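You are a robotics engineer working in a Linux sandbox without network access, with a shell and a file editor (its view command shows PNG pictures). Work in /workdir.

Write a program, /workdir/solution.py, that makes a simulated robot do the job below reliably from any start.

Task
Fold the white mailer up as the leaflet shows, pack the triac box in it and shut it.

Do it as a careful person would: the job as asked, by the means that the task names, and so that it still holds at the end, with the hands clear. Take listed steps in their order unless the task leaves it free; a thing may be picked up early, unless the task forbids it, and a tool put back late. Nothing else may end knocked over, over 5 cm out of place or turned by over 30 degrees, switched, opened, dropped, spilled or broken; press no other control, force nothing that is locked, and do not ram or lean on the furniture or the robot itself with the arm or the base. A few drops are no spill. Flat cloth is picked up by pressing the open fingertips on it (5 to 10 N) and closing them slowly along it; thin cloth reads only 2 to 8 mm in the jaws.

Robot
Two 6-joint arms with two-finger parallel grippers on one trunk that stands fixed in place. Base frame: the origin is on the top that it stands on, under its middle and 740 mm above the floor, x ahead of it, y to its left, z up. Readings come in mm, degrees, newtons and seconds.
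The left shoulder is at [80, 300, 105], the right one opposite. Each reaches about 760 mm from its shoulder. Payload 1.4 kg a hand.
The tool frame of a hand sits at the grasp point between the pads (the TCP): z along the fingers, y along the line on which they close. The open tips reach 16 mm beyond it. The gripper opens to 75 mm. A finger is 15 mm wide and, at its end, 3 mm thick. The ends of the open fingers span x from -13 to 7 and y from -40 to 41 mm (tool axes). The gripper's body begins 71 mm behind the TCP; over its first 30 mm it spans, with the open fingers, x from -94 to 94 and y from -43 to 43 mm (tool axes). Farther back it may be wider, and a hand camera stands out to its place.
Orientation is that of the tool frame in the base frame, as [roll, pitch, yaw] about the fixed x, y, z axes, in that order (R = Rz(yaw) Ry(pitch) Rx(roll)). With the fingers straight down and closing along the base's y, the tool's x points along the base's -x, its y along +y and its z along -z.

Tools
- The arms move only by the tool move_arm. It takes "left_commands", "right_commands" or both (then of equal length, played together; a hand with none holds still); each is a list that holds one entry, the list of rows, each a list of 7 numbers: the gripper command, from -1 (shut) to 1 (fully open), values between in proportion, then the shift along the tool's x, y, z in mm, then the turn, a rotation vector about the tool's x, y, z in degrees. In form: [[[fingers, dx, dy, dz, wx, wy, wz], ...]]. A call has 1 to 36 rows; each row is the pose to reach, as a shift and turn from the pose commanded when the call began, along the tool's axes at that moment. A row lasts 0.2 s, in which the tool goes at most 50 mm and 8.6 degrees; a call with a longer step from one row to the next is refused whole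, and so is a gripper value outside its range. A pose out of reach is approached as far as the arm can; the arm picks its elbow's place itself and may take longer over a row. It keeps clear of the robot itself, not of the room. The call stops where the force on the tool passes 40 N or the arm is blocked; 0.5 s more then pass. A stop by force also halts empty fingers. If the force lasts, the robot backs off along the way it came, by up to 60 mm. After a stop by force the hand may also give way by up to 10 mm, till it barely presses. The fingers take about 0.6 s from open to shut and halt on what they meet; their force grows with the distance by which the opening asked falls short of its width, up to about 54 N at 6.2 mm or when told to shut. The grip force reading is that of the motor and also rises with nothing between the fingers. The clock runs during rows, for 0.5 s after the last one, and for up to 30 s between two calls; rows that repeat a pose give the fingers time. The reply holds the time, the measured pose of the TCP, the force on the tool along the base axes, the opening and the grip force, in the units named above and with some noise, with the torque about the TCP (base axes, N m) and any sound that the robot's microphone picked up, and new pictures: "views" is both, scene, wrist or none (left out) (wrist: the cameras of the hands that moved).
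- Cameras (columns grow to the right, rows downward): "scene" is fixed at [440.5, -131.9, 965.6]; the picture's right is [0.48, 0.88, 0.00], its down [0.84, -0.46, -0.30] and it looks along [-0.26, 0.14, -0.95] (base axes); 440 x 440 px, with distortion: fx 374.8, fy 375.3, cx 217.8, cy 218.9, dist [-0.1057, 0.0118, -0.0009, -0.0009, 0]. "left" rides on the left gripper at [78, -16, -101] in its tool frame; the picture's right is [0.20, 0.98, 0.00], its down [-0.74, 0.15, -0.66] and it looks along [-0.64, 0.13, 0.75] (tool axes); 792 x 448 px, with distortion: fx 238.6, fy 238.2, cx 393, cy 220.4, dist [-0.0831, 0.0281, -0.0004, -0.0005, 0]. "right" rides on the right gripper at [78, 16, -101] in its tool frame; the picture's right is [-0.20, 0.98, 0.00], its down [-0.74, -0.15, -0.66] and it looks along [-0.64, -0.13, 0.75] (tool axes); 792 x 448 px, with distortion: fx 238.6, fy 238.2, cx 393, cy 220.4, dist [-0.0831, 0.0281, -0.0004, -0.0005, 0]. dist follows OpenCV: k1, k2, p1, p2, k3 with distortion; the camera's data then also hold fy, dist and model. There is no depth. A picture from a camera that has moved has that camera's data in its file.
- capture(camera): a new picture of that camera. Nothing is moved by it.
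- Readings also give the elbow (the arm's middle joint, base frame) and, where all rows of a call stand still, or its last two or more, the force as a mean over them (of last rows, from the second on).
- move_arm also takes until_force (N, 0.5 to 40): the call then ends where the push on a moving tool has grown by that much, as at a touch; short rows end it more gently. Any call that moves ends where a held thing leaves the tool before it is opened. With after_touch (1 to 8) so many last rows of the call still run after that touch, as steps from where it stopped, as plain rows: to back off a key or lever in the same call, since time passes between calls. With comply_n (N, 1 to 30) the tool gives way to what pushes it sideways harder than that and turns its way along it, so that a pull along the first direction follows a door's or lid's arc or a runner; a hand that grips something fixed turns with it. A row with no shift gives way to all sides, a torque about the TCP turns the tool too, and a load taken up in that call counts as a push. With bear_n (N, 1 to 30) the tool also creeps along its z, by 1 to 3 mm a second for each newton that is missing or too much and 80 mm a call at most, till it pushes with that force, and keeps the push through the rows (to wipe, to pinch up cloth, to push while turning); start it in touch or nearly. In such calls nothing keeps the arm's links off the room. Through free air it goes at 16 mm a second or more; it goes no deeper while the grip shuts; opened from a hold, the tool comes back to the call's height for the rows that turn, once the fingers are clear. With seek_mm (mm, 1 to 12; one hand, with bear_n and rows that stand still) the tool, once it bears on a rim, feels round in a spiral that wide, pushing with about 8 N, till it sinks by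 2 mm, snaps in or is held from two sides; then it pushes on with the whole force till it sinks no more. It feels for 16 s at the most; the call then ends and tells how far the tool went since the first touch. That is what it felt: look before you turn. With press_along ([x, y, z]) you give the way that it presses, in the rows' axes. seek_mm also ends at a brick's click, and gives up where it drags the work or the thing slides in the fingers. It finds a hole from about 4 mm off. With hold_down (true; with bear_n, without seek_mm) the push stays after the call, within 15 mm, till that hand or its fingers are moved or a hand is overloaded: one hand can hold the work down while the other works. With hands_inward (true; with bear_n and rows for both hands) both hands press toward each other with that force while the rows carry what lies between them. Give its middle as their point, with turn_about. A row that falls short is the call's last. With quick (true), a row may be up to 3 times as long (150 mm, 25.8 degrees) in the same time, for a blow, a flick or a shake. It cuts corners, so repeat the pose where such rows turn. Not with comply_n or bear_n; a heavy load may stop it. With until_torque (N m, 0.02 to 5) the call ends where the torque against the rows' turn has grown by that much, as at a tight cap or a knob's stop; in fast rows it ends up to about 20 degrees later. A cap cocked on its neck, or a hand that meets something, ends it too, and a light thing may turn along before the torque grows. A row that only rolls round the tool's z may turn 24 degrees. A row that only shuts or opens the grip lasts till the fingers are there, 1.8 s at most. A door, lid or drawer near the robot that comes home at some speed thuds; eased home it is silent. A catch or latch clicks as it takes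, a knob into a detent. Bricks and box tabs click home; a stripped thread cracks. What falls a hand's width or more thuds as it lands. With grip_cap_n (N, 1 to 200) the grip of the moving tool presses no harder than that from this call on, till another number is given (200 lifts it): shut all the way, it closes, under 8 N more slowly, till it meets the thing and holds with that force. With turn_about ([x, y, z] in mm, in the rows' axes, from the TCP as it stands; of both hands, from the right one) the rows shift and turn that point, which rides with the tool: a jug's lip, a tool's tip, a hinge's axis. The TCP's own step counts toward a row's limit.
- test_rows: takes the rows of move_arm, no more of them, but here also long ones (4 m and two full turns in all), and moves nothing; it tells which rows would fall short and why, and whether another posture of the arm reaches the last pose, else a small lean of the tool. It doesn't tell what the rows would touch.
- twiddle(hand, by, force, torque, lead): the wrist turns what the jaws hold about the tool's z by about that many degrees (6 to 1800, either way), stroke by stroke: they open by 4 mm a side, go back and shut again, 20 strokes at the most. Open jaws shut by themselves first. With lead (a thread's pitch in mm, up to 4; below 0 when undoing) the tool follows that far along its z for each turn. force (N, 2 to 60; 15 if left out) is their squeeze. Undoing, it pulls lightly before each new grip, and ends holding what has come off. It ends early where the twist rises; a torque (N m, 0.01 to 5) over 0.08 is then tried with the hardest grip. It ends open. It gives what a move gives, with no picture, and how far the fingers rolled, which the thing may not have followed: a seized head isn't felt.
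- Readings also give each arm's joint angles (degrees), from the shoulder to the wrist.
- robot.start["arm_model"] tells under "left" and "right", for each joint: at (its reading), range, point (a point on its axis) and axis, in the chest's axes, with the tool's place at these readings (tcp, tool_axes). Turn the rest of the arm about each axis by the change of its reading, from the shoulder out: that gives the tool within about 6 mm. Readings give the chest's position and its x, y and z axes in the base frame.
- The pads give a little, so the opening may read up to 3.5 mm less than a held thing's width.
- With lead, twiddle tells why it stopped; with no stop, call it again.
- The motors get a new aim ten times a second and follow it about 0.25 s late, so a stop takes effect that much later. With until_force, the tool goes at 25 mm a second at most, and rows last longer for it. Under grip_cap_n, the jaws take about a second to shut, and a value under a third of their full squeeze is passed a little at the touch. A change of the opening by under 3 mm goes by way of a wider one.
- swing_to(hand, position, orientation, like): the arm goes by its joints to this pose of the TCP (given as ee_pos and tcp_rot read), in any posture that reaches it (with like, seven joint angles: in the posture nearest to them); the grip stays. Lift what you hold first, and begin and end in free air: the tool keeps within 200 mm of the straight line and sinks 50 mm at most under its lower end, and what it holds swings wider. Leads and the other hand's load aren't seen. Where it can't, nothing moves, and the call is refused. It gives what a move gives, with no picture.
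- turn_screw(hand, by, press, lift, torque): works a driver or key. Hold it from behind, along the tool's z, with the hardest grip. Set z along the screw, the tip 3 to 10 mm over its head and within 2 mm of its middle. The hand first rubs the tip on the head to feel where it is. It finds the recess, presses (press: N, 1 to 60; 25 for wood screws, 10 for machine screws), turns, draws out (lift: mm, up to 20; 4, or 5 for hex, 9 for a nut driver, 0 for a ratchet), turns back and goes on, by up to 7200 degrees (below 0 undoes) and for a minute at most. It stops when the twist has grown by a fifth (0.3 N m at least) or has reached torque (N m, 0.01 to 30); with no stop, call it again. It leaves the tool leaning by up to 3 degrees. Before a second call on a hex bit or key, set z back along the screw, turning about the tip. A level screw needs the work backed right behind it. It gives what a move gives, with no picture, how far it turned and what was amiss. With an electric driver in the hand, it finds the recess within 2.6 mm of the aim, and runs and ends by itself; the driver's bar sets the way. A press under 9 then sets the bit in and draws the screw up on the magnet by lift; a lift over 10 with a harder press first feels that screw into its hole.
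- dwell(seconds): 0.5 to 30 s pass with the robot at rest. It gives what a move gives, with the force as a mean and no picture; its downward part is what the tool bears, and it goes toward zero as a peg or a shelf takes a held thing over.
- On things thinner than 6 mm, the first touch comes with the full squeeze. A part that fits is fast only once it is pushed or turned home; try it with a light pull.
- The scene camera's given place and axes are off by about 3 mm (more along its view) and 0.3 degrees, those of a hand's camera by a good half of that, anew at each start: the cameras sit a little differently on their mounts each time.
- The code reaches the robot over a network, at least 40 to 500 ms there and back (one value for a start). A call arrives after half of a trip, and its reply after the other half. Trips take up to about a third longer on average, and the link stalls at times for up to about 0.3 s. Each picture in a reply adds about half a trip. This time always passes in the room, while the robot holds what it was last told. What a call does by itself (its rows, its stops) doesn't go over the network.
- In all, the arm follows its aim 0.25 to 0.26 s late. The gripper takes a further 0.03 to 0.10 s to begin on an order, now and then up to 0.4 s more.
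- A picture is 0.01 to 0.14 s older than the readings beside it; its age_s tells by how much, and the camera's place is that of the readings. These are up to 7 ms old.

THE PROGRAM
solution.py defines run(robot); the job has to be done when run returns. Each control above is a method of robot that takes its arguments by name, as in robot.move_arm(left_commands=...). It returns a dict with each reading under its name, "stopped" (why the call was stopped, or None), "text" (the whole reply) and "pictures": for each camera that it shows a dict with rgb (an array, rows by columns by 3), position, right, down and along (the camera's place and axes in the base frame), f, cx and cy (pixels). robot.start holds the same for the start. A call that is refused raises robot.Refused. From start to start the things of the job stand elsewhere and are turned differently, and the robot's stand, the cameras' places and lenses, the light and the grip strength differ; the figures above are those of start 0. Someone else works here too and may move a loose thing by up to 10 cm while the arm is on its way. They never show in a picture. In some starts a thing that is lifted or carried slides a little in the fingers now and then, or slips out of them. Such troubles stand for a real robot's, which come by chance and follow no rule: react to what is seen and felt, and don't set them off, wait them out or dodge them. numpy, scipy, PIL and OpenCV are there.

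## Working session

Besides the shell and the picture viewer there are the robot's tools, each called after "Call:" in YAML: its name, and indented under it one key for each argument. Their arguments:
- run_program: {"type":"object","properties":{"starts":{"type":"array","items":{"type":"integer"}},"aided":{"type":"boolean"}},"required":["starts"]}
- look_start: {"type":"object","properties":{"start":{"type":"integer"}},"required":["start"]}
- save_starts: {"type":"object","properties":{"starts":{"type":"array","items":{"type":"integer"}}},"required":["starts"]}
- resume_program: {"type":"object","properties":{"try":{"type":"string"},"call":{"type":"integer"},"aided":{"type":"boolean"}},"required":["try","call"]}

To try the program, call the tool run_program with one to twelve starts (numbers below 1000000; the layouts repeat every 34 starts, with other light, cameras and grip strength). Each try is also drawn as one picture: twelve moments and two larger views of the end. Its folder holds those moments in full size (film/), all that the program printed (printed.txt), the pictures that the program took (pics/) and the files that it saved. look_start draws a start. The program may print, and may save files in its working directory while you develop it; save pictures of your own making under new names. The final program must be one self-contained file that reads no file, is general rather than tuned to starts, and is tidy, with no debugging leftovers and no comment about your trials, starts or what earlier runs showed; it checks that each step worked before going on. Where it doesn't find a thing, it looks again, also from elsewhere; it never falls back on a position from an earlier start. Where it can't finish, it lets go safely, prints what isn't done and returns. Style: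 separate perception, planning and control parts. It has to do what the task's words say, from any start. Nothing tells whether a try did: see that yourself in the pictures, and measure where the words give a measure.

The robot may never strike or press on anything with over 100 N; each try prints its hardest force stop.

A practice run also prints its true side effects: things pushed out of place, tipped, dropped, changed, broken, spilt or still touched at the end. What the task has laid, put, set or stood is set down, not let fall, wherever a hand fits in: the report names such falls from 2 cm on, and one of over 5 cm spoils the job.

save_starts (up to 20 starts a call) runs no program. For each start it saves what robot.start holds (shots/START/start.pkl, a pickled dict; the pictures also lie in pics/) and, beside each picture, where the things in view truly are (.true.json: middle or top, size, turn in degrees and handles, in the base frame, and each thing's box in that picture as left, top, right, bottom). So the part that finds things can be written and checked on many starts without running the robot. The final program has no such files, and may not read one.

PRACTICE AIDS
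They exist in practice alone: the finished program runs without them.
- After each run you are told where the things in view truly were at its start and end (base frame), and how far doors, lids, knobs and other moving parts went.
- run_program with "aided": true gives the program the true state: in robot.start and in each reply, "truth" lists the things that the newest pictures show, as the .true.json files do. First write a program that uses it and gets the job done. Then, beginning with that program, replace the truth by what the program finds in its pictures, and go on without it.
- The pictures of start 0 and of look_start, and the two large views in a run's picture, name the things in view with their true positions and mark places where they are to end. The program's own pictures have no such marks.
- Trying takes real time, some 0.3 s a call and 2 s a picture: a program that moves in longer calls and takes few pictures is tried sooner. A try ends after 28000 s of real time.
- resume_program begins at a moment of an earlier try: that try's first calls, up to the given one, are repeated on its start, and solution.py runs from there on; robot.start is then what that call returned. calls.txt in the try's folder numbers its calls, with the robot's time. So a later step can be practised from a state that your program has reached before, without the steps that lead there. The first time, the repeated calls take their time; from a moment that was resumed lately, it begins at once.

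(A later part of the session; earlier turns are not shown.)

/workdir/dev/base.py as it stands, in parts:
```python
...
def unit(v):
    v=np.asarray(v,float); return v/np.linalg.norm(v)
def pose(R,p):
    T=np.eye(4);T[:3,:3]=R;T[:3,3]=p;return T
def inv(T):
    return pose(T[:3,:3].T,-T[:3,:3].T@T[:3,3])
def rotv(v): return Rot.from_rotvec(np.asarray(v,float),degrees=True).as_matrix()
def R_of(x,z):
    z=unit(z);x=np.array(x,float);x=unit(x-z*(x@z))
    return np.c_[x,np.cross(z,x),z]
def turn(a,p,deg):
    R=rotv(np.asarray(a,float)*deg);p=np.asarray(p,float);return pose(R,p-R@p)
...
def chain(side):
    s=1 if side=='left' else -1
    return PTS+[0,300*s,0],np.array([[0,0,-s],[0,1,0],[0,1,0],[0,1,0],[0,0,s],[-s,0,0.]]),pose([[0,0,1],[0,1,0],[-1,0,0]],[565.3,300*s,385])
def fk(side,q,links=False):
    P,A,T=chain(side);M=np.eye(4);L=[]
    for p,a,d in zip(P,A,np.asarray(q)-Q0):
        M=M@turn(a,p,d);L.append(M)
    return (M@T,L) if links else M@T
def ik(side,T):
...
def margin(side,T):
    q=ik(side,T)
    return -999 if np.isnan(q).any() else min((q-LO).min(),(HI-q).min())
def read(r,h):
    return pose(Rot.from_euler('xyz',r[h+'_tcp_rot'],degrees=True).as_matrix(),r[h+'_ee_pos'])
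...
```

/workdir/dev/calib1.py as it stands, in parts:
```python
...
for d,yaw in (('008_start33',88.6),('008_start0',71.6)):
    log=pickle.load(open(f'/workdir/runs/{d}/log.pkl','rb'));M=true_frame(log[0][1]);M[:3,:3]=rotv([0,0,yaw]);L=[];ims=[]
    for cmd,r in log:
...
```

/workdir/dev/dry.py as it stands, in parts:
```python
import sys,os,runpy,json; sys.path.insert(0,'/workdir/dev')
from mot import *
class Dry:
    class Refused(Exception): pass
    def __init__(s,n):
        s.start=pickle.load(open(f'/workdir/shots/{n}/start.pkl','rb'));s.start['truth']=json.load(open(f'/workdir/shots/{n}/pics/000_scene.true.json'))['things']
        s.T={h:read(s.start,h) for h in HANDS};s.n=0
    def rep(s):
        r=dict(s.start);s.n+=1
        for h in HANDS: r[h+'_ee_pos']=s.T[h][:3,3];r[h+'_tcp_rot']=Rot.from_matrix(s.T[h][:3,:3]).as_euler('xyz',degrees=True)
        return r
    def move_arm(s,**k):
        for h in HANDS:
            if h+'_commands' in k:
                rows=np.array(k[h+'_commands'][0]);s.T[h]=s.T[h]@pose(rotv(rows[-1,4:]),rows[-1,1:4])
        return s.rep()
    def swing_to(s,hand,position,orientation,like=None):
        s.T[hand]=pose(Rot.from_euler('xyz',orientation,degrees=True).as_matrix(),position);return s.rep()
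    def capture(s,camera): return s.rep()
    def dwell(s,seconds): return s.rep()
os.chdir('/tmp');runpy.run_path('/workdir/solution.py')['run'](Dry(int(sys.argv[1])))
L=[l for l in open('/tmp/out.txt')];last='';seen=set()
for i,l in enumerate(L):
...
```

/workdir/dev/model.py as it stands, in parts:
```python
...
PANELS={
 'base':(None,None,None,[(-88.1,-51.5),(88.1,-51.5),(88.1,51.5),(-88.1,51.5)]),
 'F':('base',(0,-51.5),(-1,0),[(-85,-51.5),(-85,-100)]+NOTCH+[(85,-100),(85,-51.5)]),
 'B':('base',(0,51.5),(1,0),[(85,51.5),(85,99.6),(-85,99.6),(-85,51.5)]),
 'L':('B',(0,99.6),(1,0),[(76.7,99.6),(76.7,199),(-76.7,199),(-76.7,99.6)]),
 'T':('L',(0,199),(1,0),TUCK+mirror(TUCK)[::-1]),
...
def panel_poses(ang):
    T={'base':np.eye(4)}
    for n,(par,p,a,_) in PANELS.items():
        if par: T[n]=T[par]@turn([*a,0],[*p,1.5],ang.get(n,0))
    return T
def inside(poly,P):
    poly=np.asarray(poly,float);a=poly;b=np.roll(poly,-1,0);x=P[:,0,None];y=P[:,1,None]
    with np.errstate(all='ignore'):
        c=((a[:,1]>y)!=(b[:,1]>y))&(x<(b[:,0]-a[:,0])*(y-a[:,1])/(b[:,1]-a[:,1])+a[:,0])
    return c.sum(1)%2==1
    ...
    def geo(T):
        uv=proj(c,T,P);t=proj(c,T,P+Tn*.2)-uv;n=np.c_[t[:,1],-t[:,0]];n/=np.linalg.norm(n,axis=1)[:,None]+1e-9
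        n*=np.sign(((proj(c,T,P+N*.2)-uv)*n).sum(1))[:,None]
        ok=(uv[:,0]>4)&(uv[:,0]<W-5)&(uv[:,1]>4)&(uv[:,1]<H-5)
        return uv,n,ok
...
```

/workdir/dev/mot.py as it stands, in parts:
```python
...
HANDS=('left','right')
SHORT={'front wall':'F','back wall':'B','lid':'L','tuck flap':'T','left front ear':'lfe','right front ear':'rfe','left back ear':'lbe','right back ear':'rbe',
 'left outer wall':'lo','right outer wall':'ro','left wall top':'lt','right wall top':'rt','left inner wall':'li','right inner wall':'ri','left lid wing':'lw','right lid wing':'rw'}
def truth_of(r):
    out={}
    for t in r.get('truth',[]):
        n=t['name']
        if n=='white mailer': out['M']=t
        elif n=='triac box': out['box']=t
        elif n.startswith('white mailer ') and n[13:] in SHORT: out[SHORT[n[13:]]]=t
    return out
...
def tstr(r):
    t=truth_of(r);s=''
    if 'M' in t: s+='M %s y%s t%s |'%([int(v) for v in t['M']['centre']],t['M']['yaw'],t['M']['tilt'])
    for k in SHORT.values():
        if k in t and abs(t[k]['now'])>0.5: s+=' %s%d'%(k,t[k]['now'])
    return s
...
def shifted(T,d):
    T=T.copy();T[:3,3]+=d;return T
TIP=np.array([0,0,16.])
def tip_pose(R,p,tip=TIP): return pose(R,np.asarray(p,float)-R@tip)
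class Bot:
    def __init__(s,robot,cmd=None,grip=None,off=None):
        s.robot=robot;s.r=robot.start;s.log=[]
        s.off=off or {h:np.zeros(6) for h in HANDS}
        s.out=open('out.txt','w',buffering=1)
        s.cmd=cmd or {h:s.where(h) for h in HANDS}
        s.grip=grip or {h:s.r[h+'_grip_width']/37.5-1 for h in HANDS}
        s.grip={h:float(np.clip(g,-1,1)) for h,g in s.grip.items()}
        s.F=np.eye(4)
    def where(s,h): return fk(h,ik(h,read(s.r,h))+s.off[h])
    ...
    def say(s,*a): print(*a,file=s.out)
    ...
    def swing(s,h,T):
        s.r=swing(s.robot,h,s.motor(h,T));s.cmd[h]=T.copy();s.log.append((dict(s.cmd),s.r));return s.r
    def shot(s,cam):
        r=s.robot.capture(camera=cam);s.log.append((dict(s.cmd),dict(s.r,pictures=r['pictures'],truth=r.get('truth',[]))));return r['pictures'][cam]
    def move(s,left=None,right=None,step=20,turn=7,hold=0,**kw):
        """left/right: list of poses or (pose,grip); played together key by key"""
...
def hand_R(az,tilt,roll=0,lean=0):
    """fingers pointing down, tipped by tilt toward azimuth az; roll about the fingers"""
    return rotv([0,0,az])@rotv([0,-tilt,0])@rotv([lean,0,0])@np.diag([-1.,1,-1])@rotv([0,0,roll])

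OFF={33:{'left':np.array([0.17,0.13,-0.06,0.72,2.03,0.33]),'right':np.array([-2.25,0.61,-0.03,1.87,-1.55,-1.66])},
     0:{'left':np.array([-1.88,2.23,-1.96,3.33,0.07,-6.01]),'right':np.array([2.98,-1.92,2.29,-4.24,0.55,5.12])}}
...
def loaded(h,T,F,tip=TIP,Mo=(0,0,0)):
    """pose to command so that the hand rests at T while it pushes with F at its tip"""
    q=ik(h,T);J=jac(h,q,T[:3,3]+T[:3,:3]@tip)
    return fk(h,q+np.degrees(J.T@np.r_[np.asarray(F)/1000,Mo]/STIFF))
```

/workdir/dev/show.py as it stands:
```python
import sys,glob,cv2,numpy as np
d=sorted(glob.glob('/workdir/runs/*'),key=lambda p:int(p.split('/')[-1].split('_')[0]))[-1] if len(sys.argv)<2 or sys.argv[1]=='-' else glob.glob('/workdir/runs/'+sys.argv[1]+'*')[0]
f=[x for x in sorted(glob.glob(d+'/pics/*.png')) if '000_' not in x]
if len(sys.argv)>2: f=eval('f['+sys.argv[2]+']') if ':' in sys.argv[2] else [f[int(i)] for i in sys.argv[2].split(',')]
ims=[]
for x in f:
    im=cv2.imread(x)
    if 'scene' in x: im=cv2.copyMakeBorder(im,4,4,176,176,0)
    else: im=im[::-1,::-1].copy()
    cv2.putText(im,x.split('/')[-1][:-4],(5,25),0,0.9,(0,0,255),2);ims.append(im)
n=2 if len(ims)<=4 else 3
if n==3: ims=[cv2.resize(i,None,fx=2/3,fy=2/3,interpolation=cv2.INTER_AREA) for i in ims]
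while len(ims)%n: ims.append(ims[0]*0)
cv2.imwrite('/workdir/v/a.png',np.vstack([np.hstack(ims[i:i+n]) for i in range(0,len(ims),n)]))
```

View /workdir/v/a.png

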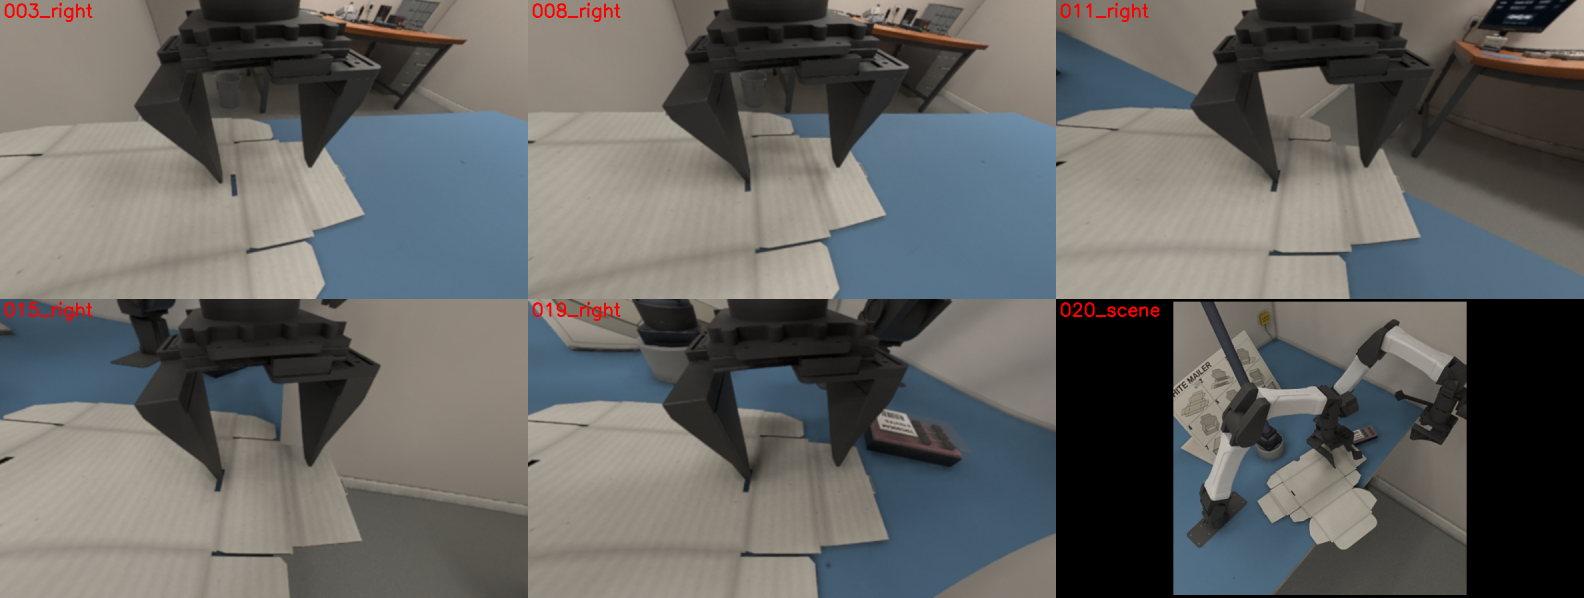

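```bash
cd /workdir; cat > dev/geo.py <<'E'
from base import *
from model import PANELS,panel_poses,inside
from scipy.spatial import ConvexHull,cKDTree
from functools import lru_cache
def box(x,y,z): return np.array([[a,b,c] for a in x for b in y for c in z],float)
def cyl(a,b,r,n=10):
    a=np.array(a,float);b=np.array(b,float);z=unit(b-a);x=unit(np.cross(z,[.3,.5,.8]));y=np.cross(z,x);t=np.arange(n)*2*np.pi/n
    c=r*(np.outer(np.cos(t),x)+np.outer(np.sin(t),y));return np.r_[a+c,b+c]
def surf(V,st=4):
    H=ConvexHull(V);out=[]
    for f in H.simplices:
        a,b,c=V[f];n=int(max(np.linalg.norm(b-a),np.linalg.norm(c-a),np.linalg.norm(c-b))/st)+1
        u,v=np.meshgrid(np.arange(n+1),np.arange(n+1));m=u+v<=n
        out.append(a+np.outer(u[m]/n,b-a)+np.outer(v[m]/n,c-a))
    P=np.concatenate(out);return P[np.unique(np.round(P/st*1.3),axis=0,return_index=True)[1]]
SEC=[(0,-7,2.3),(21,-25,6),(41,-42,11.5),(52,-58,17),(61,-93,22),(70,-93,25)]
@lru_cache(None)
def hand_parts(h,w):
    P=[]
    for sg in (1,-1):
        for A,B in zip(SEC,SEC[1:]):
            P.append(('tip' if A[0]<20 else 'fing',np.concatenate([box([x,6.5],[sg*w/2,sg*(w/2+t)],[16-d]) for d,x,t in (A,B)])))
    P.append(('body',box([-94,10],[-43,43],[-51,-80])));P.append(('body',cyl([-44,0,-80],[-44,0,-195],33)))
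    cy=16 if h=='right' else -16
    P.append(('cam',cyl([74,cy,-97],[98,cy*1.3,-125],20)));P.append(('cam',cyl([-15,0,-125],[90,cy,-122],7)))
    return P,[(n,surf(V,3 if n=='tip' else 6)) for n,V in P]
def tf(T,P): return P@T[:3,:3].T+T[:3,3]
def arm_parts(h,T):
    q=ik(h,T)
    if np.isnan(q).any(): return []
    P,A,_=chain(h);_,L=fk(h,q,True);J=[tf(L[i],P[i]) for i in range(6)]
    return [('arm',cyl(J[0]*[1,1,0],J[1],45)),('arm',cyl(J[1],J[2],38)),('arm',cyl(J[2],J[3],35)),('arm',cyl(J[3],J[4],33))]
POST=[cyl([0,0,0],[0,0,35],50),cyl([0,0,35],[0,0,75],35),cyl([0,0,75],[-170,0,700],20)]
def panel_dist(n,Tn,P):
    Q=tf(inv(Tn),P);poly=np.array(PANELS[n][3],float);dz=abs(Q[:,2]-1.5)-1.5
    k=np.where(dz<40)[0]
    if not len(k): return 40
    Q=Q[k];dz=dz[k];a=poly;e=np.roll(poly,-1,0)-a;d=Q[:,None,:2]-a
    u=np.clip((d*e).sum(2)/(e*e).sum(1),0,1);dx=np.linalg.norm(d-u[...,None]*e,axis=2).min(1)*np.where(inside(poly,Q[:,:2]),-1,1)
    return np.where(dx>0,np.hypot(dx,np.maximum(dz,0)),dz).min()
def cloud(h,T,w): return [(n,tf(T,P)) for n,P in hand_parts(h,round(w))[1]]
def report(Ts,ws,M=None,ang=None,lim=8):
    out=[];C={}
    for h,T in Ts.items():
        q=ik(h,T);m=margin(h,T)
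        if m<8: out.append('%s.lim%s'%(h[0],np.round(q)))
        c=cloud(h,T,ws[h]);C[h]=np.concatenate([P for n,P in c]+[surf(V,15) for n,V in arm_parts(h,T)])
        for kind in ('fing','body','cam'):
            P=np.concatenate([P for n,P in c if n==kind]);on=P[P[:,0]<350]
            if len(on) and on[:,2].min()<lim: out.append('%s.%s-table %d'%(h[0],kind,on[:,2].min()))
        d=POSTT.query(C[h])[0].min()
        if d<20: out.append('%s-post %d'%(h[0],d))
        if M is not None:
            PP=panel_poses(ang)
            for kind in ('tip','fing','body','cam'):
                P=np.concatenate([P for n,P in c if n==kind])
                s=' '.join('%s%+d'%(n,round(d)) for n in PANELS for d in [panel_dist(n,M@PP[n],P)] if d<(3 if kind=='tip' else lim) )
                if s: out.append('%s.%s[%s]'%(h[0],kind,s))
    if len(C)==2:
        d=cKDTree(C['left']).query(C['right'],distance_upper_bound=30)[0].min()
        if d<25: out.append('HANDS %d'%d)
    return ' '.join(out)
POSTT=cKDTree(np.concatenate([surf(V,8) for V in POST]))
def draw(Ts,ws,M,ang,az=200,el=30,scale=1.3,size=(520,420),centre=None,extra=()):
    z=-np.array([np.cos(np.radians(el))*np.cos(np.radians(az)),np.cos(np.radians(el))*np.sin(np.radians(az)),np.sin(np.radians(el))])
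    x=unit(np.cross(z,[0,0,1.]));V=np.c_[x,np.cross(z,x),z];c=M[:3,3]+[0,0,70] if centre is None else centre
    W,H=size;img=np.full((H,W,3),(170,130,90),np.uint8);zb=np.full((H,W),1e9)
    def tri(P,col):
        Q=(P-c)@V;uv=Q[:,:2]*scale+[W/2,H/2];n=np.cross(Q[1]-Q[0],Q[2]-Q[0])
        if abs(n[2])<1e-6: return
        lo=np.clip(np.floor(uv.min(0)),0,[W,H]).astype(int);hi=np.clip(np.ceil(uv.max(0))+1,0,[W,H]).astype(int)
        if (hi<=lo).any(): return
        m=np.zeros((hi[1]-lo[1],hi[0]-lo[0]),np.uint8);cv2.fillPoly(m,[np.round((uv-lo)*16).astype(np.int32)],1,shift=4)
        yy,xx=np.nonzero(m);yy+=lo[1];xx+=lo[0]
        d=np.clip(Q[0,2]-(n[0]*(xx-uv[0,0])+n[1]*(yy-uv[0,1]))/scale/n[2],Q[:,2].min(),Q[:,2].max());k=d<zb[yy,xx]
        zb[yy[k],xx[k]]=d[k];img[yy[k],xx[k]]=np.array(col)*(0.45+0.55*abs(unit(n)@unit([.4,.6,.7])))
    def solid(P,col):
        for f in ConvexHull(P).simplices: tri(P[f],col)
    PP=panel_poses(ang)
    for i,n in enumerate(PANELS):
        p=np.array(PANELS[n][3],float);solid(tf(M@PP[n],np.r_[np.c_[p,0*p[:,0]],np.c_[p,0*p[:,0]+3]]),(255-25*(i%3),255-15*(i%4),255))
    for h,T in Ts.items():
        col=(90,200,90) if h=='left' else (90,90,230)
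        for n,P in hand_parts(h,round(ws[h]))[0]: solid(tf(T,P),col)
        for n,P in arm_parts(h,T)[2:]: solid(P,np.array(col)*.7)
    for P in extra: solid(P,(60,60,60))
    return img
E
cat > dev/rig.py <<'E'
from mot import *
import geo,glob,os
ARM={1:'right',-1:'left'}
def Rx(a): return rotv([a,0,0])
def Ry(a): return rotv([0,a,0])
def Rz(a): return rotv([0,0,a])
def cs(a): return np.cos(np.radians(a)),np.sin(np.radians(a))
def K(R,p,F=(0,0,0),g=None,tip=TIP,ang=None): return dict(R=R,p=np.array(p,float),F=np.array(F,float),g=g,tip=np.array(tip,float),ang=ang)
def fit_truth(r):
    t=truth_of(r);A=[];B=[]
    for k,p in (('F',(0,-51.5)),('B',(0,51.5)),('lo',(-88.1,0)),('ro',(88.1,0))):
        if k in t: A.append(p);B.append(t[k]['pivot'][:2])
    A.append((0,0));B.append(t['M']['centre'][:2]);A=np.array(A,float);B=np.array(B,float)
    a=A-A.mean(0);b=B-B.mean(0);y0=np.radians(t['M']['yaw'])
    yaw=np.degrees(np.arctan2((a[:,0]*b[:,1]-a[:,1]*b[:,0]).sum()+1e4*np.sin(y0),(a*b).sum()+1e4*np.cos(y0)))
    R=Rz(yaw);return pose(R,np.r_[B.mean(0)-R[:2,:2]@A.mean(0),0])
class Rig(Bot):
    def __init__(s,robot,off,resume=None):
        cmd=grip=None;s.past=[]
        if resume:
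            s.past=pickle.load(open(glob.glob('/workdir/runs/%03d_*'%resume[0])[0]+'/log.pkl','rb'))[:resume[1]]
            cmd,grip,ang=s.past[-1];cmd=dict(cmd);grip=dict(grip)
        super().__init__(robot,cmd,grip,off);s.dry=hasattr(robot,'dry');s.want=dict(s.cmd);s.ang=dict(ang) if resume else {};s.pics=[];s.tip={h:TIP for h in HANDS}
        s.n=len(s.past);s.F=pose(Rz(-90),[230,0,0]);s.tag='';s.last=''
    def sync(s):
        for k,t in truth_of(s.r).items():
            if 'now' in t and not s.dry: s.ang[k]=t['now']
        while len(s.past)<s.n+len(s.log): s.past.append((dict(s.cmd),dict(s.grip),dict(s.ang)))
    def frame(s):
        if not s.dry: s.F=fit_truth(s.r)
    def world(s,side,k):
        m=np.diag([side,1,1.]);f=np.diag([1,side,1.])
        return s.F@tip_pose(m@k['R']@f,m@k['p'],f@k['tip']),s.F[:3,:3]@m@k['F'],f@k['tip']
    def keys(s,side,ks):
        h=ARM[side];out=[];g=s.grip[h]
        for k in ks if isinstance(ks,list) else [ks]:
            T,F,tip=s.world(side,k);g=g if k['g'] is None else k['g'];s.want[h]=T;s.tip[h]=tip
            out.append((loaded(h,T,F,tip) if not np.isnan(ik(h,T)).any() else T,g))
            if s.dry:
                if k['ang']: s.ang.update(k['ang'])
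                s.check({**s.grip,h:g},k['p'])
        return out
    def check(s,grip,p=''):
        t=geo.report(s.want,{h:(g+1)*37.5 for h,g in grip.items()},s.F,s.ang)
        if t!=s.last: s.say('  ',s.tag,np.round(p).astype(int) if len(p) else '',t)
        s.last=t
    def go(s,side,ks,**kw):
        s.move(**{ARM[side]:s.keys(side,ks)},**kw);s.sync()
    def both(s,kr,kl,**kw):
        s.move(right=s.keys(1,kr),left=s.keys(-1,kl),**kw);s.sync()
    def glide(s,side,k,**kw):
        h=ARM[side];(T,g),=s.keys(side,k);a=ik(h,s.cmd[h]);b=ik(h,T);n=int(abs(b-a).max()/6)+2
        s.move(**{h:[(fk(h,a+(b-a)*u),s.grip[h]+(g-s.grip[h])*u) for u in np.linspace(0,1,n)[1:]]},step=45,turn=8.3,**kw);s.sync()
    def tell(s,tag,*sides):
        s.tag=tag
        if s.dry: return
        r=s.r;Fi=inv(s.F);txt='%-6s#%d'%(tag,len(s.past))
        for side in sides:
            h=ARM[side];m=np.diag([side,1,1.]);p=m@geo.tf(Fi@s.where(h),s.tip[h]);e=p-m@geo.tf(Fi@s.want[h],s.tip[h])
            txt+=' %s%s e%s F%s w%d'%(h[0],np.round(p).astype(int),np.round(e).astype(int),np.round(m@Fi[:3,:3]@r[h+'_force']).astype(int),r[h+'_grip_width'])
        t=truth_of(r);D=Fi@fit_truth(r) if 'M' in t else np.eye(4)
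        txt+=' M%d,%d,%d°t%d|'%(round(D[0,3]),round(D[1,3]),round(np.degrees(np.arctan2(D[1,0],D[0,0]))),t['M']['tilt']) if 'M' in t else ''
        seen=getattr(s,'seen',{})
        for k in SHORT.values():
            if k in t and abs(t[k]['now']-seen.get(k,0))>1.5: txt+=' %s%d'%(k,round(t[k]['now']));seen[k]=t[k]['now']
        s.seen=seen
        s.say(txt.replace('[ ','[').replace('  ',' ').replace('  ',' '),(r['stopped'] or '')[:70],r.get('sound') or '',*[l for l in r['text'].split('\n') if 'sound' in l or 'heard' in l])
    def snap(s,*views):
        Ts=s.want if s.dry else {h:s.where(h) for h in HANDS};ws={h:(g+1)*37.5 if s.dry else s.r[h+'_grip_width'] for h,g in s.grip.items()}
        M=s.F if s.dry else fit_truth(s.r)
        s.pics.append((s.tag,dict(Ts),ws,M,dict(s.ang),views or ((200,25),)))
    def save(s):
        s.sync();pickle.dump(s.past,open('log.pkl','wb'));pickle.dump(s.pics,open('snaps.pkl','wb'))
E
cat > dev/snaps.py <<'E'
import sys,glob,pickle; sys.path.insert(0,'/workdir/dev')
from geo import *
d='/tmp' if sys.argv[1]=='dry' else sorted(glob.glob('/workdir/runs/*'),key=lambda p:int(p.split('/')[-1].split('_')[0]))[-1]
S=pickle.load(open(d+'/snaps.pkl','rb'))
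if len(sys.argv)>2: S=eval('S['+sys.argv[2]+']') if ':' in sys.argv[2] else [S[int(i)] for i in sys.argv[2].split(',')]
ims=[]
for tag,Ts,ws,M,ang,views in S:
    for v in views:
        im=draw(Ts,ws,M,ang,*v,size=(440,340),scale=1.05);cv2.putText(im,tag,(5,20),0,0.7,(0,0,0),2);ims.append(im)
n=min(3,len(ims))
while len(ims)%n: ims.append(ims[0]*0)
cv2.imwrite('/workdir/v/a.png',np.vstack([np.hstack(ims[i:i+n]) for i in range(0,len(ims),n)]))
E
python3 - <<'E'
import re
s=open('/workdir/dev/dry.py').read()
s=s.replace("class Dry:\n","class Dry:\n    dry=True\n")
s=s[:s.index("L=[l for l")]+"print(open('/tmp/out.txt').read())\n"
open('/workdir/dev/dry.py','w').write(s)
E
python3 - <<'E'
import pickle
s=pickle.load(open('/workdir/shots/33/start.pkl','rb'));print([k for k in s]);print(s['text'][-600:])
E
```

```text
['stopped', 'text', 'clock', 'left_ee_pos', 'left_tcp_rot', 'left_force', 'left_torque', 'left_grip_width', 'left_grasp_force', 'left_joint angles', 'left_elbow', 'right_ee_pos', 'right_tcp_rot', 'right_force', 'right_torque', 'right_grip_width', 'right_grasp_force', 'right_joint angles', 'right_elbow', 'chest position', 'chest axes', 'pictures', 'arm_model']
79.7, -0.9, -179.9]
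left_force: [0.7, -0.3, -0.6]
left_torque: [-0.03, -0.02, -0.01]
left_grip_width: 75.0
left_grasp_force: 0.1
left_joint angles: [0.4, 25.6, 0.0, 76.4, 79.0, 89.7, 0.4]
left_elbow: [193.7, 299.6, 343.7]
right_ee_pos: [398.4, -296.4, 118.0]
right_tcp_rot: [179.6, -1.7, 180.0]
right_force: [-0.4, 0.6, -0.4]
right_torque: [0.03, 0.01, -0.03]
right_grip_width: 74.9
right_grasp_force: 0.0
right_joint angles: [0.4, 26.5, 0.0, 73.7, 81.4, 89.6, 0.4]
right_elbow: [199.7, -295.7, 342.1]
chest position: [0.1, -0.0, 105.1]
chest axes: [[1.0, 0.0, 0.0], [0.0, 1.0, 0.0], [0.0, 0.0, 1.0]]
```

```bash
cd /workdir; cat > dev/st0.py <<'E'
from rig import *
def park(b):
    t=truth_of(b.r)['box'];c=np.array(t['centre'][:2]+[0.]);b.F=np.eye(4)
    def P(az,p): return tip_pose(R_of([*cs(az),0],[0,0,-1]),p)
    a=t['yaw']+360
    b.move(left=[(P(a,c+[0,0,70]),1),P(a,c+[0,0,8])],hold=1);b.move(left=(None,-1),hold=3,grip_cap_n=20)
    b.move(left=[P(a,c+[0,0,14]),P(180,[225,365,14]),P(180,[225,365,7])],hold=1)
    b.move(left=(None,1),hold=3,grip_cap_n=200);b.move(left=[P(180,[225,365,90]),P(160,[300,250,130])]);b.sync()
def slot_move(b,h,sx,dirx,goal):
    M=fit_truth(b.r) if not b.dry else b.F;b.F=M
    R=Ry(-7*sx)@R_of([0,dirx,0],[0,0,-1]);tip=np.array([-2,-38.7*sx*dirx,16.]);S=np.array([81.75*sx,0,0])
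    def PS(M,p,F=(0,0,0)): return loaded(h,M@tip_pose(R,p,tip),np.array(F,float),tip)
    b.move(**{h:(None,1)});b.swing(h,PS(M,S+[-3*sx,0,40]))
    b.move(**{h:[PS(M,S+[-3*sx,0,8]),PS(M,S+[-3*sx,0,3],[0,0,-3])]},hold=1)
    b.move(**{h:[PS(M,S+[d*sx,0,2],M[:3,:3]@[2.5*sx,0,-3]) for d in (0,3,6)]},hold=1)
    y0=np.degrees(np.arctan2(M[1,0],M[0,0]))%360;sg=np.sign(goal[2]-y0)
    def Mat(u): return pose(Rz(y0+(goal[2]-y0)*u),M[:3,3]+(np.r_[goal[:2],0]-M[:3,3])*min(1,2*u))
    def at(u,tw,fr=2):
        v=(Mat(u+.005)-Mat(max(u-.005,0)))@np.r_[S,1]
        return PS(Mat(u)@turn([0,0,1],S,tw),S+[0,0,1],fr*unit(v[:3])+[0,0,-2])
    b.move(**{h:[at(u,sg*min(11,u*100)) for u in np.linspace(0,1,25)[1:]]},step=8,turn=4,hold=1)
    b.move(**{h:at(1,0,0)},hold=1,turn=4)
    T=b.where(h);b.move(**{h:[T,shifted(T,[0,0,30])]},views='scene');b.sync();b.say(tstr(b.r))
    if b.dry: b.F=Mat(1)
def prepare(b):
    park(b)
    slot_move(b,'right',-1,1,(222,-10,225))
    b.move(right=shifted(b.cmd['right'],[0,0,80]));b.swing('right',tip_pose(hand_R(30,10),[290,-200,110]))
    slot_move(b,'left',-1,-1,(228,0,270))
    b.move(left=shifted(b.cmd['left'],[0,0,60]));b.swing('left',tip_pose(hand_R(-30,10),[290,200,110]));b.shot('scene');b.sync()
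    b.want=dict(b.cmd);b.frame();b.tell('ready')
E
cat > dev/st1.py <<'E'
from rig import *
def hold(b,s,R,x,y,f=20,g=None):
    b.go(s,[K(R,[x,y,30],g=g),K(R,[x,y,8]),K(R,[x,y,4],[0,0,-f])],hold=1,step=14);b.held=(s,R,x,y)
def unhold(b,up=30):
    s,R,x,y=b.held;b.go(s,[K(R,[x,y,6]),K(R,[x,y,up])])
def SP(t): return Ry(t)@R_of([0,-1,0],[0,0,-1])     # jaws along X, camera to the front, body leaning out by t
def back_wall(b,s=1):
    b.tag='bw';Rh=hand_R(135,40)
    b.glide(-s,K(Rh,[15,10,50],g=-1));hold(b,-s,Rh,15,10);b.tell('hold',-s)
    def arc(a,r=105,x=98,ft=0,off=0):
        c,sn=cs(a);n=np.array([0,-sn,c])
        return K(SP(55),np.array([x,51.5+r*c,1.5+r*sn])+(off-6)*n,ft*n,g=-1,ang=dict(B=max(a,0)))
    b.glide(s,K(SP(55),[150,156,60],g=-1));b.go(s,[K(SP(55),[150,156,-15]),K(SP(55),[98,156,-22])],hold=1);b.tell('under',s);b.snap((200,25),(300,20))
    for a in (0,15,30,45,60,75):
        b.go(s,arc(a,ft=min(2.2,a/20),off=-12*cs(a)[0]),step=10,hold=1);b.tell('a%d'%a,s)
    b.snap((200,25),(300,20))
    b.go(s,[arc(a,off=-12*cs(a)[0]) for a in (60,45,30)],step=10,hold=1);b.tell('back',s)
    unhold(b);Rh=hand_R(125,45);hold(b,-s,Rh,30,-42)
    b.go(s,[arc(a,ft=2.2,off=-12*cs(a)[0]) for a in (45,60,75)],step=10)
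    for a in (90,105,120,135,150):
        b.go(s,arc(a,ft=2.3),step=10,hold=1);b.tell('a%d'%a,s)
        if a==135: b.snap((200,25),(300,20))
    b.go(s,[arc(a) for a in (135,120,105,90,75,60)],step=12,hold=1);b.tell('free',s)
    b.go(s,arc(60,x=160),views='both');b.tell('free',s)
E
cat > solution.py <<'E'
import sys; sys.path.insert(0,'/workdir/dev')
from st0 import *
from st1 import *
def run(robot):
    b=Rig(robot,OFF[33])
    if b.dry: b.F=pose(Rz(88.6),[252,-7,0])
    try:
        prepare(b);back_wall(b)
    finally: b.save()
E
python3 dev/dry.py 33; python3 dev/snaps.py dry
```

```text
LIMIT right [ 123.2    6.6  112.1   55.3   85.6 -147.2]
LIMIT right [ 123.2    6.6  112.1   55.3   85.6 -147.2]
LIMIT right [ 123.2    7.7  114.7   51.6   85.6 -147.2]
LIMIT right [ 123.2    8.9  117.1   47.9   85.6 -147.2]
LIMIT right [ 123.2   10.   118.3   47.3   84.9 -147.1]
LIMIT right [ 123.2   10.   118.3   47.3   84.9 -147.1]
LIMIT right [ 123.2   10.   118.3   47.3   84.9 -147.1]
LIMIT right [ 124.3   10.3  117.8   45.2   82.7 -147.2]
LIMIT right [ 124.7   10.7  117.4   45.2   82.7 -146.7]
LIMIT right [ 125.2   11.   117.    45.1   82.7 -146.2]
LIMIT right [ 125.2   11.   117.    45.1   82.7 -146.2]
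LIMIT right [ 125.2   11.   117.    45.1   82.7 -146.2]
LIMIT right [ 124.6   10.2  118.    45.8   82.9 -148.3]
LIMIT right [ 124.     9.4  119.    46.5   83.2 -150.4]
LIMIT right [ 123.3    8.6  120.    47.2   83.5 -152.5]
LIMIT right [ 122.7    7.9  121.    47.9   83.8 -154.6]
LIMIT right [ 122.     7.1  122.    48.6   84.2 -156.7]
LIMIT right [ 121.4    6.3  123.    49.2   84.6 -158.8]
LIMIT right [ 120.7    5.6  124.    49.9   85.  -161. ]
LIMIT right [ 120.     4.9  124.9   50.5   85.5 -163.1]
LIMIT right [ 118.8    3.5  126.4   50.9   85.5 -167.7]
LIMIT right [ 117.5    2.2  127.7   51.3   85.5 -172.4]
LIMIT right [ 116.2    1.   129.    51.8   85.6 -177.1]
LIMIT right [114.8  -0.2 130.1  52.3  85.7 178.1]
LIMIT right [113.6  -1.1 131.   52.7  85.8 174.4]
LIMIT right [112.3  -2.  131.8  53.1  86.  170.6]
LIMIT right [110.9  -2.8 132.6  53.5  86.2 166.9]
LIMIT right [109.5  -3.6 133.4  53.9  86.4 163. ]
LIMIT right [108.1  -4.4 134.   54.3  86.7 159.2]
LIMIT right [106.2  -5.3 134.8  54.8  87.  154.9]
LIMIT right [104.3  -6.1 135.5  55.2  87.4 150.6]
LIMIT right [102.3  -6.8 136.2  55.6  87.7 146.3]
LIMIT right [100.2  -7.5 136.7  55.9  88.2 141.9]
LIMIT right [ 98.4  -8.  137.1  56.2  88.6 138.2]
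LIMIT right [ 96.6  -8.4 137.4  56.4  89.  134.4]
LIMIT right [ 94.7  -8.7 137.6  56.6  89.4 130.7]
LIMIT right [ 92.8  -9.  137.9  56.8  89.8 126.9]
LIMIT right [ 90.9  -9.2 138.   56.9  90.2 123.2]
LIMIT right [ 88.9  -9.3 138.1  57.   90.7 119.3]
M [252, -7, 2] y89.0 t0 |
M [252, -7, 2] y89.0 t0 |
   bw [15 10  8] l.tip[base+1]
   bw [15 10  4] l.tip[base-1]
   hold [ 98 156 -22] l.tip[base-1] r.fing[rw+0]
   under [ 98 156 -16] l.tip[base-1] r.tip[rw+0] r.fing[rw-1]
   a0 [ 98 157  12] l.tip[base-1] r.tip[rw-1] r.fing[rw-1]
   back [15 10 30] r.tip[rw-1] r.fing[rw-1]
   back [ 30 -42   8] l.tip[base+0] r.tip[rw-1] r.fing[rw-1]
   back [ 30 -42   4] l.tip[base-1 F+2] r.tip[rw-1] r.fing[rw-1]
   a90 [ 98  30 104] l.tip[base-1 F+2] r.tip[rw-1] r.fing[rw+1]
   a105 [98  4 95] l.tip[base-1 F+2] l.fing[L-1] l.body[L-1 T-1 lw+8] r.tip[rw-1] r.fing[rw+3]
   a120 [ 98 -19  80] l.tip[base-1 F+2] l.fing[L-1 T-1] l.body[L-1 T-1 lw-1] r.tip[rw-1] r.fing[rw+5]
   a135 [ 98 -36  59] l.tip[base-1 F+2] l.fing[L-1 T+0 lw+5] l.body[L-1 T-1 lw-1] r.tip[rw+0] r.fing[rw+8]
   a150 [ 98 -19  80] l.tip[base-1 F+2] l.fing[L-1 T-1] l.body[L-1 T-1 lw-1] r.tip[rw-1] r.fing[rw+5]
   a150 [98  4 95] l.tip[base-1 F+2] l.fing[L-1] l.body[L-1 T-1 lw+8] r.tip[rw-1] r.fing[rw+3]
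   a150 [ 98  30 104] l.tip[base-1 F+2] r.tip[rw-1] r.fing[rw+1]
   a150 [ 98  58 106] l.tip[base-1 F+2] r.tip[rw-1] r.fing[rw-1]
   free [160 109  89] l.tip[base-1 F+2]
```

View /workdir/v/a.png

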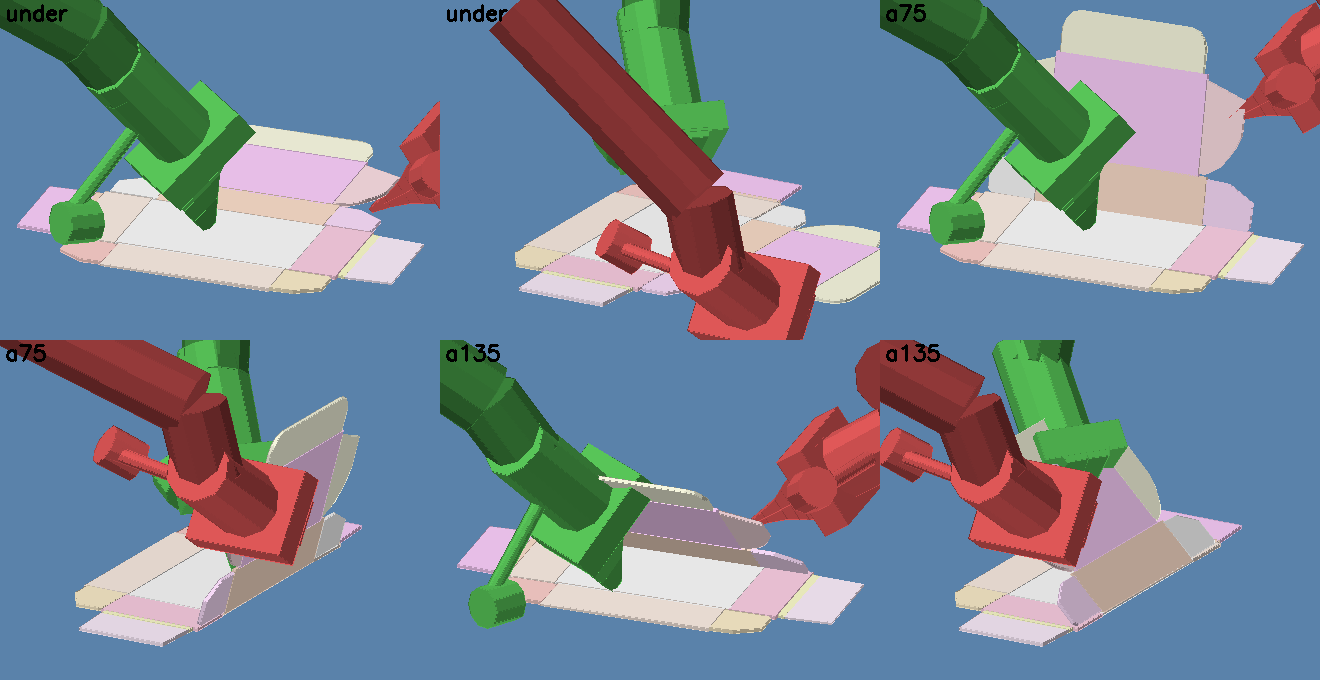

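```bash
cd /workdir; python3 - <<'E'
s=open('dev/rig.py').read()
s=s.replace("s.F=pose(Rz(-90),[230,0,0]);s.tag","s.F=pose(Rz(-90),[230,0,0]);s.M=s.F;s.q=0;s.tag")
s=s.replace("""    def frame(s):
        if not s.dry: s.F=fit_truth(s.r)""","""    def frame(s,q=0):
        if not s.dry: s.M=fit_truth(s.r)
        s.q=q;s.F=s.M@pose(Rz(q),[0,0,0])""")
s=s.replace("in grip.items()},s.F,s.ang)","in grip.items()},s.M,s.ang)").replace("M=s.F if s.dry","M=s.M if s.dry").replace("D=Fi@fit_truth(r)","D=inv(s.M)@fit_truth(r)")
open('dev/rig.py','w').write(s)
s=open('dev/st0.py').read()
s=s.replace("if not b.dry else b.F;b.F=M","if not b.dry else b.M;b.M=M").replace("if b.dry: b.F=Mat(1)","if b.dry: b.M=Mat(1)")
s=s[:s.index("def prepare")]+'''def prepare(b):
    park(b)
    slot_move(b,'right',-1,1,(247,50,180))
    b.move(right=shifted(b.cmd['right'],[0,0,80]));b.swing('right',tip_pose(hand_R(30,10),[290,-200,110]));b.shot('scene');b.sync()
    b.want=dict(b.cmd);b.frame(90);b.tell('ready')
'''
open('dev/st0.py','w').write(s)
E
cat > dev/st1.py <<'E'
from rig import *
def hold(b,s,R,x,y,f=20,g=None):
    b.go(s,[K(R,[x,y,30],g=g),K(R,[x,y,8])],step=14);b.go(s,K(R,[x,y,4],[0,0,-f]),hold=1,step=12);b.held=(s,R,x,y)
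def unhold(b,up=30):
    s,R,x,y=b.held;b.go(s,[K(R,[x,y,6]),K(R,[x,y,up])])
def SP(t): return Ry(t)@R_of([0,-1,0],[0,0,-1])     # jaws along X, camera to the front, body leaning out by t
def G(w): return w/37.5-1
def pry(b,s,hinge,edge,y,lean,w,angles,N=4,lift=1,k=1):
    tip=np.array([0,w/2+1.5 if w else 0,16.]);L=edge-hinge
    if (SP(0)@[0,1,0])[0]<0: tip[1]*=-1
    b.glide(s,K(SP(lean),[edge+7,y,30],g=G(w),tip=tip))
    b.go(s,[K(SP(lean),[edge+7,y,6],tip=tip),K(SP(lean),[edge+7,y,1],[0,0,-2],tip=tip)],hold=1,step=8);b.tell('down',s)
    b.go(s,[K(SP(lean),[edge+3,y,1],[-2,0,-2],tip=tip),K(SP(lean),[edge,y,1],[-N-2,0,-1.5],tip=tip)],hold=1,step=6,views='wrist');b.tell('in',s)
    for a in angles:
        c,sn=cs(a);f=lift*min(1,a/15)
        b.go(s,K(SP(min(lean+k*a,62)),[hinge+L*c,y,1.5+L*sn],[-N*c-f*sn,0,-N*sn+f*c],tip=tip),hold=1,step=6,turn=4);b.tell('a%d'%a,s)
    b.go(s,K(SP(min(lean+k*a,62)),[edge+15,y,1.5+L*sn],tip=tip),hold=1);b.tell('off',s)
    b.go(s,K(SP(lean),[edge+20,y,50],tip=tip))
def test(b):
    b.glide(-1,K(SP(20),[-5,0,50],g=-1));hold(b,-1,SP(20),-5,0);b.tell('hold',-1)
    pry(b,1,51.5,241.5,0,18,0,(2,5,10))
    pry(b,1,51.5,241.5,0,45,12,(2,5,10))
    pry(b,1,51.5,241.5,0,60,12,(2,5,10),N=7)
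    pry(b,1,51.5,241.5,0,25,25,(2,5,10,18,25))
E
cat > solution.py <<'E'
import sys; sys.path.insert(0,'/workdir/dev')
from st0 import *
from st1 import *
def run(robot):
    b=Rig(robot,OFF[33])
    if b.dry: b.M=pose(Rz(88.6),[252,-7,0])
    try:
        prepare(b);test(b)
    finally: b.save()
E
python3 dev/dry.py 33 | cut -c1-150 | head -30
```

```text
numpy/linalg/_linalg.py:2431: RuntimeWarning: invalid value encountered in det
  r = _umath_linalg.det(a, signature=signature)
Traceback (most recent call last):
  File "/workdir/dev/dry.py", line 22, in <module>
    os.chdir('/tmp');runpy.run_path('/workdir/solution.py')['run'](Dry(int(sys.argv[1])))
                     ~~~~~~~~~~~~~~~~~~~~~~~~~~~~~~~~~~~~~~~~~~~~~^^^^^^^^^^^^^^^^^^^^^^^
  File "/workdir/solution.py", line 8, in run
    prepare(b);test(b)
    ~~~~~~~^^^
  File "/workdir/dev/st0.py", line 28, in prepare
    b.move(right=shifted(b.cmd['right'],[0,0,80]));b.swing('right',tip_pose(hand_R(30,10),[290,-200,110]));b.shot('scene');b.sync()
    ~~~~~~^^^^^^^^^^^^^^^^^^^^^^^^^^^^^^^^^^^^^^^^
  File "/workdir/dev/mot.py", line 80, in move
    D=I@s.motor(h,T);L.append([float(np.clip(g,-1,1))]+[float(v) for v in D[:3,3]]+[float(v) for v in Rot.from_matrix(D[:3,:3]).as_rotvec(degrees=True)])
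                                                                                                      ~~~~~~~~~~~~~~~^^^^^^^^^^
  File "scipy/spatial/transform/_rotation.pyx", line 1159, in scipy.spatial.transform._rotation.Rotation.from_matrix
numpy.linalg.LinAlgError: SVD did not converge
```

```bash
cd /workdir; sed -i "s/slot_move(b,'right',-1,1,(247,50,180))/slot_move(b,'right',1,1,(247,50,180))/; s/\[0,0,80\]));b.swing('right'/[0,0,40]));b.swing('right'/" dev/st0.py; python3 dev/dry.py 33 2>&1| cut -c1-150 | head -30
```

```text
M [252, -7, 2] y89.0 t0 |
   ready [-5  0  4] l.tip[base+0]
   down [244   0   1] l.tip[base+0] r.tip[T+1]
   down [242   0   1] l.tip[base+0] r.tip[T-1]
   in [241   0   8] l.tip[base+0]
   down [244   0   1] l.tip[base+0] r.tip[T+2]
   down [242   0   1] l.tip[base+0] r.tip[T-1]
   in [241   0   8] l.tip[base+0]
   off [248   0   1] l.tip[base+0] r.fing-table 7 r.body-table 5
   down [244   0   1] l.tip[base+0] r.fing-table 7 r.body-table 5 r.tip[T+2]
   down [242   0   1] l.tip[base+0] r.fing-table 7 r.body-table 5 r.tip[T-1]
   in [241   0   8] l.tip[base+0]
   down [244   0   1] l.tip[base+0] r.tip[T+2]
   down [242   0   1] l.tip[base+0] r.tip[T-1]
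   in [241   0   8] l.tip[base+0]
```

Call:
run_program:
  starts: [33]
  aided: true

```text
start 33: the program crashed; ended at 18 s after 7 calls; force stops 0; side effects: none; picture: runs/015_start33/film.png
truly, at the start (base frame, mm): white mailer middle [252.0, -7.0, 2.0], turned 89.0 degrees; triac box middle [228.0, 252.0, 14.0], turned -118.0 degrees; white mailer inside top [248.0, -7.0, 3.0], turned 89.0 degrees; white mailer right inner wall middle [256.0, 159.0, 2.0], turned to 0.0 degrees (shut 90.0, open 0.0); white mailer left inner wall middle [248.0, -174.0, 2.0], turned to 0.0 degrees (shut 90.0, open 0.0); white mailer left front ear middle [324.0, -116.0, 2.0], turned to -0.0 degrees (shut 90.0, open 0.0); white mailer right front ear middle [329.0, 98.0, 2.0], turned to -0.0 degrees (shut 90.0, open 0.0); white mailer left wall top middle [249.0, -147.0, 2.0], turned to -0.0 degrees (shut 90.0, open 0.0); white mailer right wall top middle [256.0, 132.0, 2.0], turned to 0.0 degrees (shut 90.0, open 0.0); white mailer left outer wall middle [249.0, -120.0, 2.0], turned to -0.0 degrees (shut 90.0, open 0.0); white mailer right outer wall middle [255.0, 105.0, 2.0], turned to -0.0 degrees (shut 90.0, open 0.0); white mailer left back ear middle [175.0, -112.0, 2.0], turned to 0.0 degrees (shut 90.0, open 0.0); white mailer right back ear middle [181.0, 102.0, 2.0], turned to 0.0 degrees (shut 90.0, open 0.0); white mailer front wall middle [327.0, -9.0, 2.0], turned to 0.0 degrees (shut 90.0, open 0.0); white mailer right lid wing middle [104.0, 91.0, 2.0], turned to 0.0 degrees (shut 90.0, open 0.0); white mailer left lid wing middle [99.0, -98.0, 2.0], turned to 0.0 degrees (shut 90.0, open 0.0)
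truly, at the end (base frame, mm): white mailer middle [252.0, -7.0, 2.0], turned 89.0 degrees; triac box middle [231.0, 360.0, 14.0], turned -180.0 degrees; white mailer inside top [248.0, -7.0, 3.0], turned 89.0 degrees; white mailer right inner wall middle [256.0, 159.0, 2.0], turned to 0.0 degrees (shut 90.0, open 0.0); white mailer right wall top middle [256.0, 132.0, 2.0], turned to 0.0 degrees (shut 90.0, open 0.0); white mailer right outer wall middle [255.0, 105.0, 2.0], turned to -0.0 degrees (shut 90.0, open 0.0); white mailer right front ear middle [329.0, 98.0, 2.0], turned to -0.0 degrees (shut 90.0, open 0.0); white mailer left inner wall middle [248.0, -174.0, 2.0], turned to 0.0 degrees (shut 90.0, open 0.0); white mailer left front ear middle [324.0, -116.0, 2.0], turned to -0.0 degrees (shut 90.0, open 0.0); white mailer right back ear middle [181.0, 102.0, 2.0], turned to 0.0 degrees (shut 90.0, open 0.0); white mailer left wall top middle [249.0, -147.0, 2.0], turned to -0.0 degrees (shut 90.0, open 0.0); white mailer left outer wall middle [249.0, -120.0, 2.0], turned to -0.0 degrees (shut 90.0, open 0.0); white mailer right lid wing middle [104.0, 91.0, 2.0], turned to 0.0 degrees (shut 90.0, open 0.0); white mailer front wall middle [327.0, -9.0, 2.0], turned to 0.0 degrees (shut 90.0, open 0.0); white mailer left back ear middle [175.0, -112.0, 2.0], turned to 0.0 degrees (shut 90.0, open 0.0); white mailer back wall middle [177.0, -5.0, 2.0], turned to -0.0 degrees (shut 90.0, open 0.0)
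truly, parts that move: white mailer right inner wall turns from 90 (shut) to 0 (open) degrees: 0 at the start, 0 to 0 on the way, 0 at the end; white mailer left inner wall turns from 90 (shut) to 0 (open) degrees: 0 at the start, 0 to 0 on the way, 0 at the end; white mailer left front ear turns from 90 (shut) to 0 (open) degrees: -0 at the start, -0 to -0 on the way, -0 at the end; white mailer right front ear turns from 90 (shut) to 0 (open) degrees: -0 at the start, -0 to -0 on the way, -0 at the end; white mailer left wall top turns from 90 (shut) to 0 (open) degrees: -0 at the start, -0 to -0 on the way, -0 at the end; white mailer right wall top turns from 90 (shut) to 0 (open) degrees: 0 at the start, 0 to 0 on the way, 0 at the end; white mailer left outer wall turns from 90 (shut) to 0 (open) degrees: -0 at the start, -0 to -0 on the way, -0 at the end; white mailer right outer wall turns from 90 (shut) to 0 (open) degrees: -0 at the start, -0 to -0 on the way, -0 at the end
Traceback (most recent call last):
  File "solution.py", line 8, in run
    prepare(b);test(b)
    ~~~~~~~^^^
  File "/workdir/dev/st0.py", line 27, in prepare
    slot_move(b,'right',1,1,(247,50,180))
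    ~~~~~~~~~^^^^^^^^^^^^^^^^^^^^^^^^^^^^
  File "/workdir/dev/st0.py", line 13, in slot_move
    b.move(**{h:(None,1)});b.swing(h,PS(M,S+[-3*sx,0,40]))
                           ~~~~~~~^^^^^^^^^^^^^^^^^^^^^^^^
  File "/workdir/dev/mot.py", line 55, in swing
    s.r=swing(s.robot,h,s.motor(h,T));s.cmd[h]=T.copy();s.log.append((dict(s.cmd),s.r));return s.r
        ~~~~~^^^^^^^^^^^^^^^^^^^^^^^^
  File "/workdir/dev/base.py", line 51, in swing
    return robot.swing_to(hand=h,position=[float(v) for v in T[:3,3]],orientation=[float(v) for v in Rot.from_matrix(T[:3,:3]).as_euler('xyz',degrees=True)])
           ~~~~~~~~~~~~~~^^^^^^^^^^^^^^^^^^^^^^^^^^^^^^^^^^^^^^^^^^^^^^^^^^^^^^^^^^^^^^^^^^^^^^^^^^^^^^^^^^^^^^^^^^^^^^^^^^^^^^^^^^^^^^^^^^^^^^^^^^^^^^^^^^^^
Refused: it found no way there; nothing moved
```

```bash
cd /workdir; ./o; python3 dev/show.py - 1:5
```

```text
00:14:57
  File "/workdir/dev/st0.py", line 27, in prepare
    slot_move(b,'right',1,1,(247,50,180))
    ~~~~~~~~~^^^^^^^^^^^^^^^^^^^^^^^^^^^^
  File "/workdir/dev/st0.py", line 13, in slot_move
    b.move(**{h:(None,1)});b.swing(h,PS(M,S+[-3*sx,0,40]))Traceback (most recent call last):
  File "/workdir/dev/show.py", line 14, in <module>
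    cv2.imwrite('/workdir/v/a.png',np.vstack([np.hstack(ims[i:i+n]) for i in range(0,len(ims),n)]))
                                   ~~~~~~~~~^^^^^^^^^^^^^^^^^^^^^^^^^^^^^^^^^^^^^^^^^^^^^^^^^^^^^^
    return _nx.concatenate(arrs, 0, dtype=dtype, casting=casting)
           ~~~~~~~~~~~~~~~^^^^^^^^^^^^^^^^^^^^^^^^^^^^^^^^^^^^^^^
ValueError: need at least one array to concatenate
```

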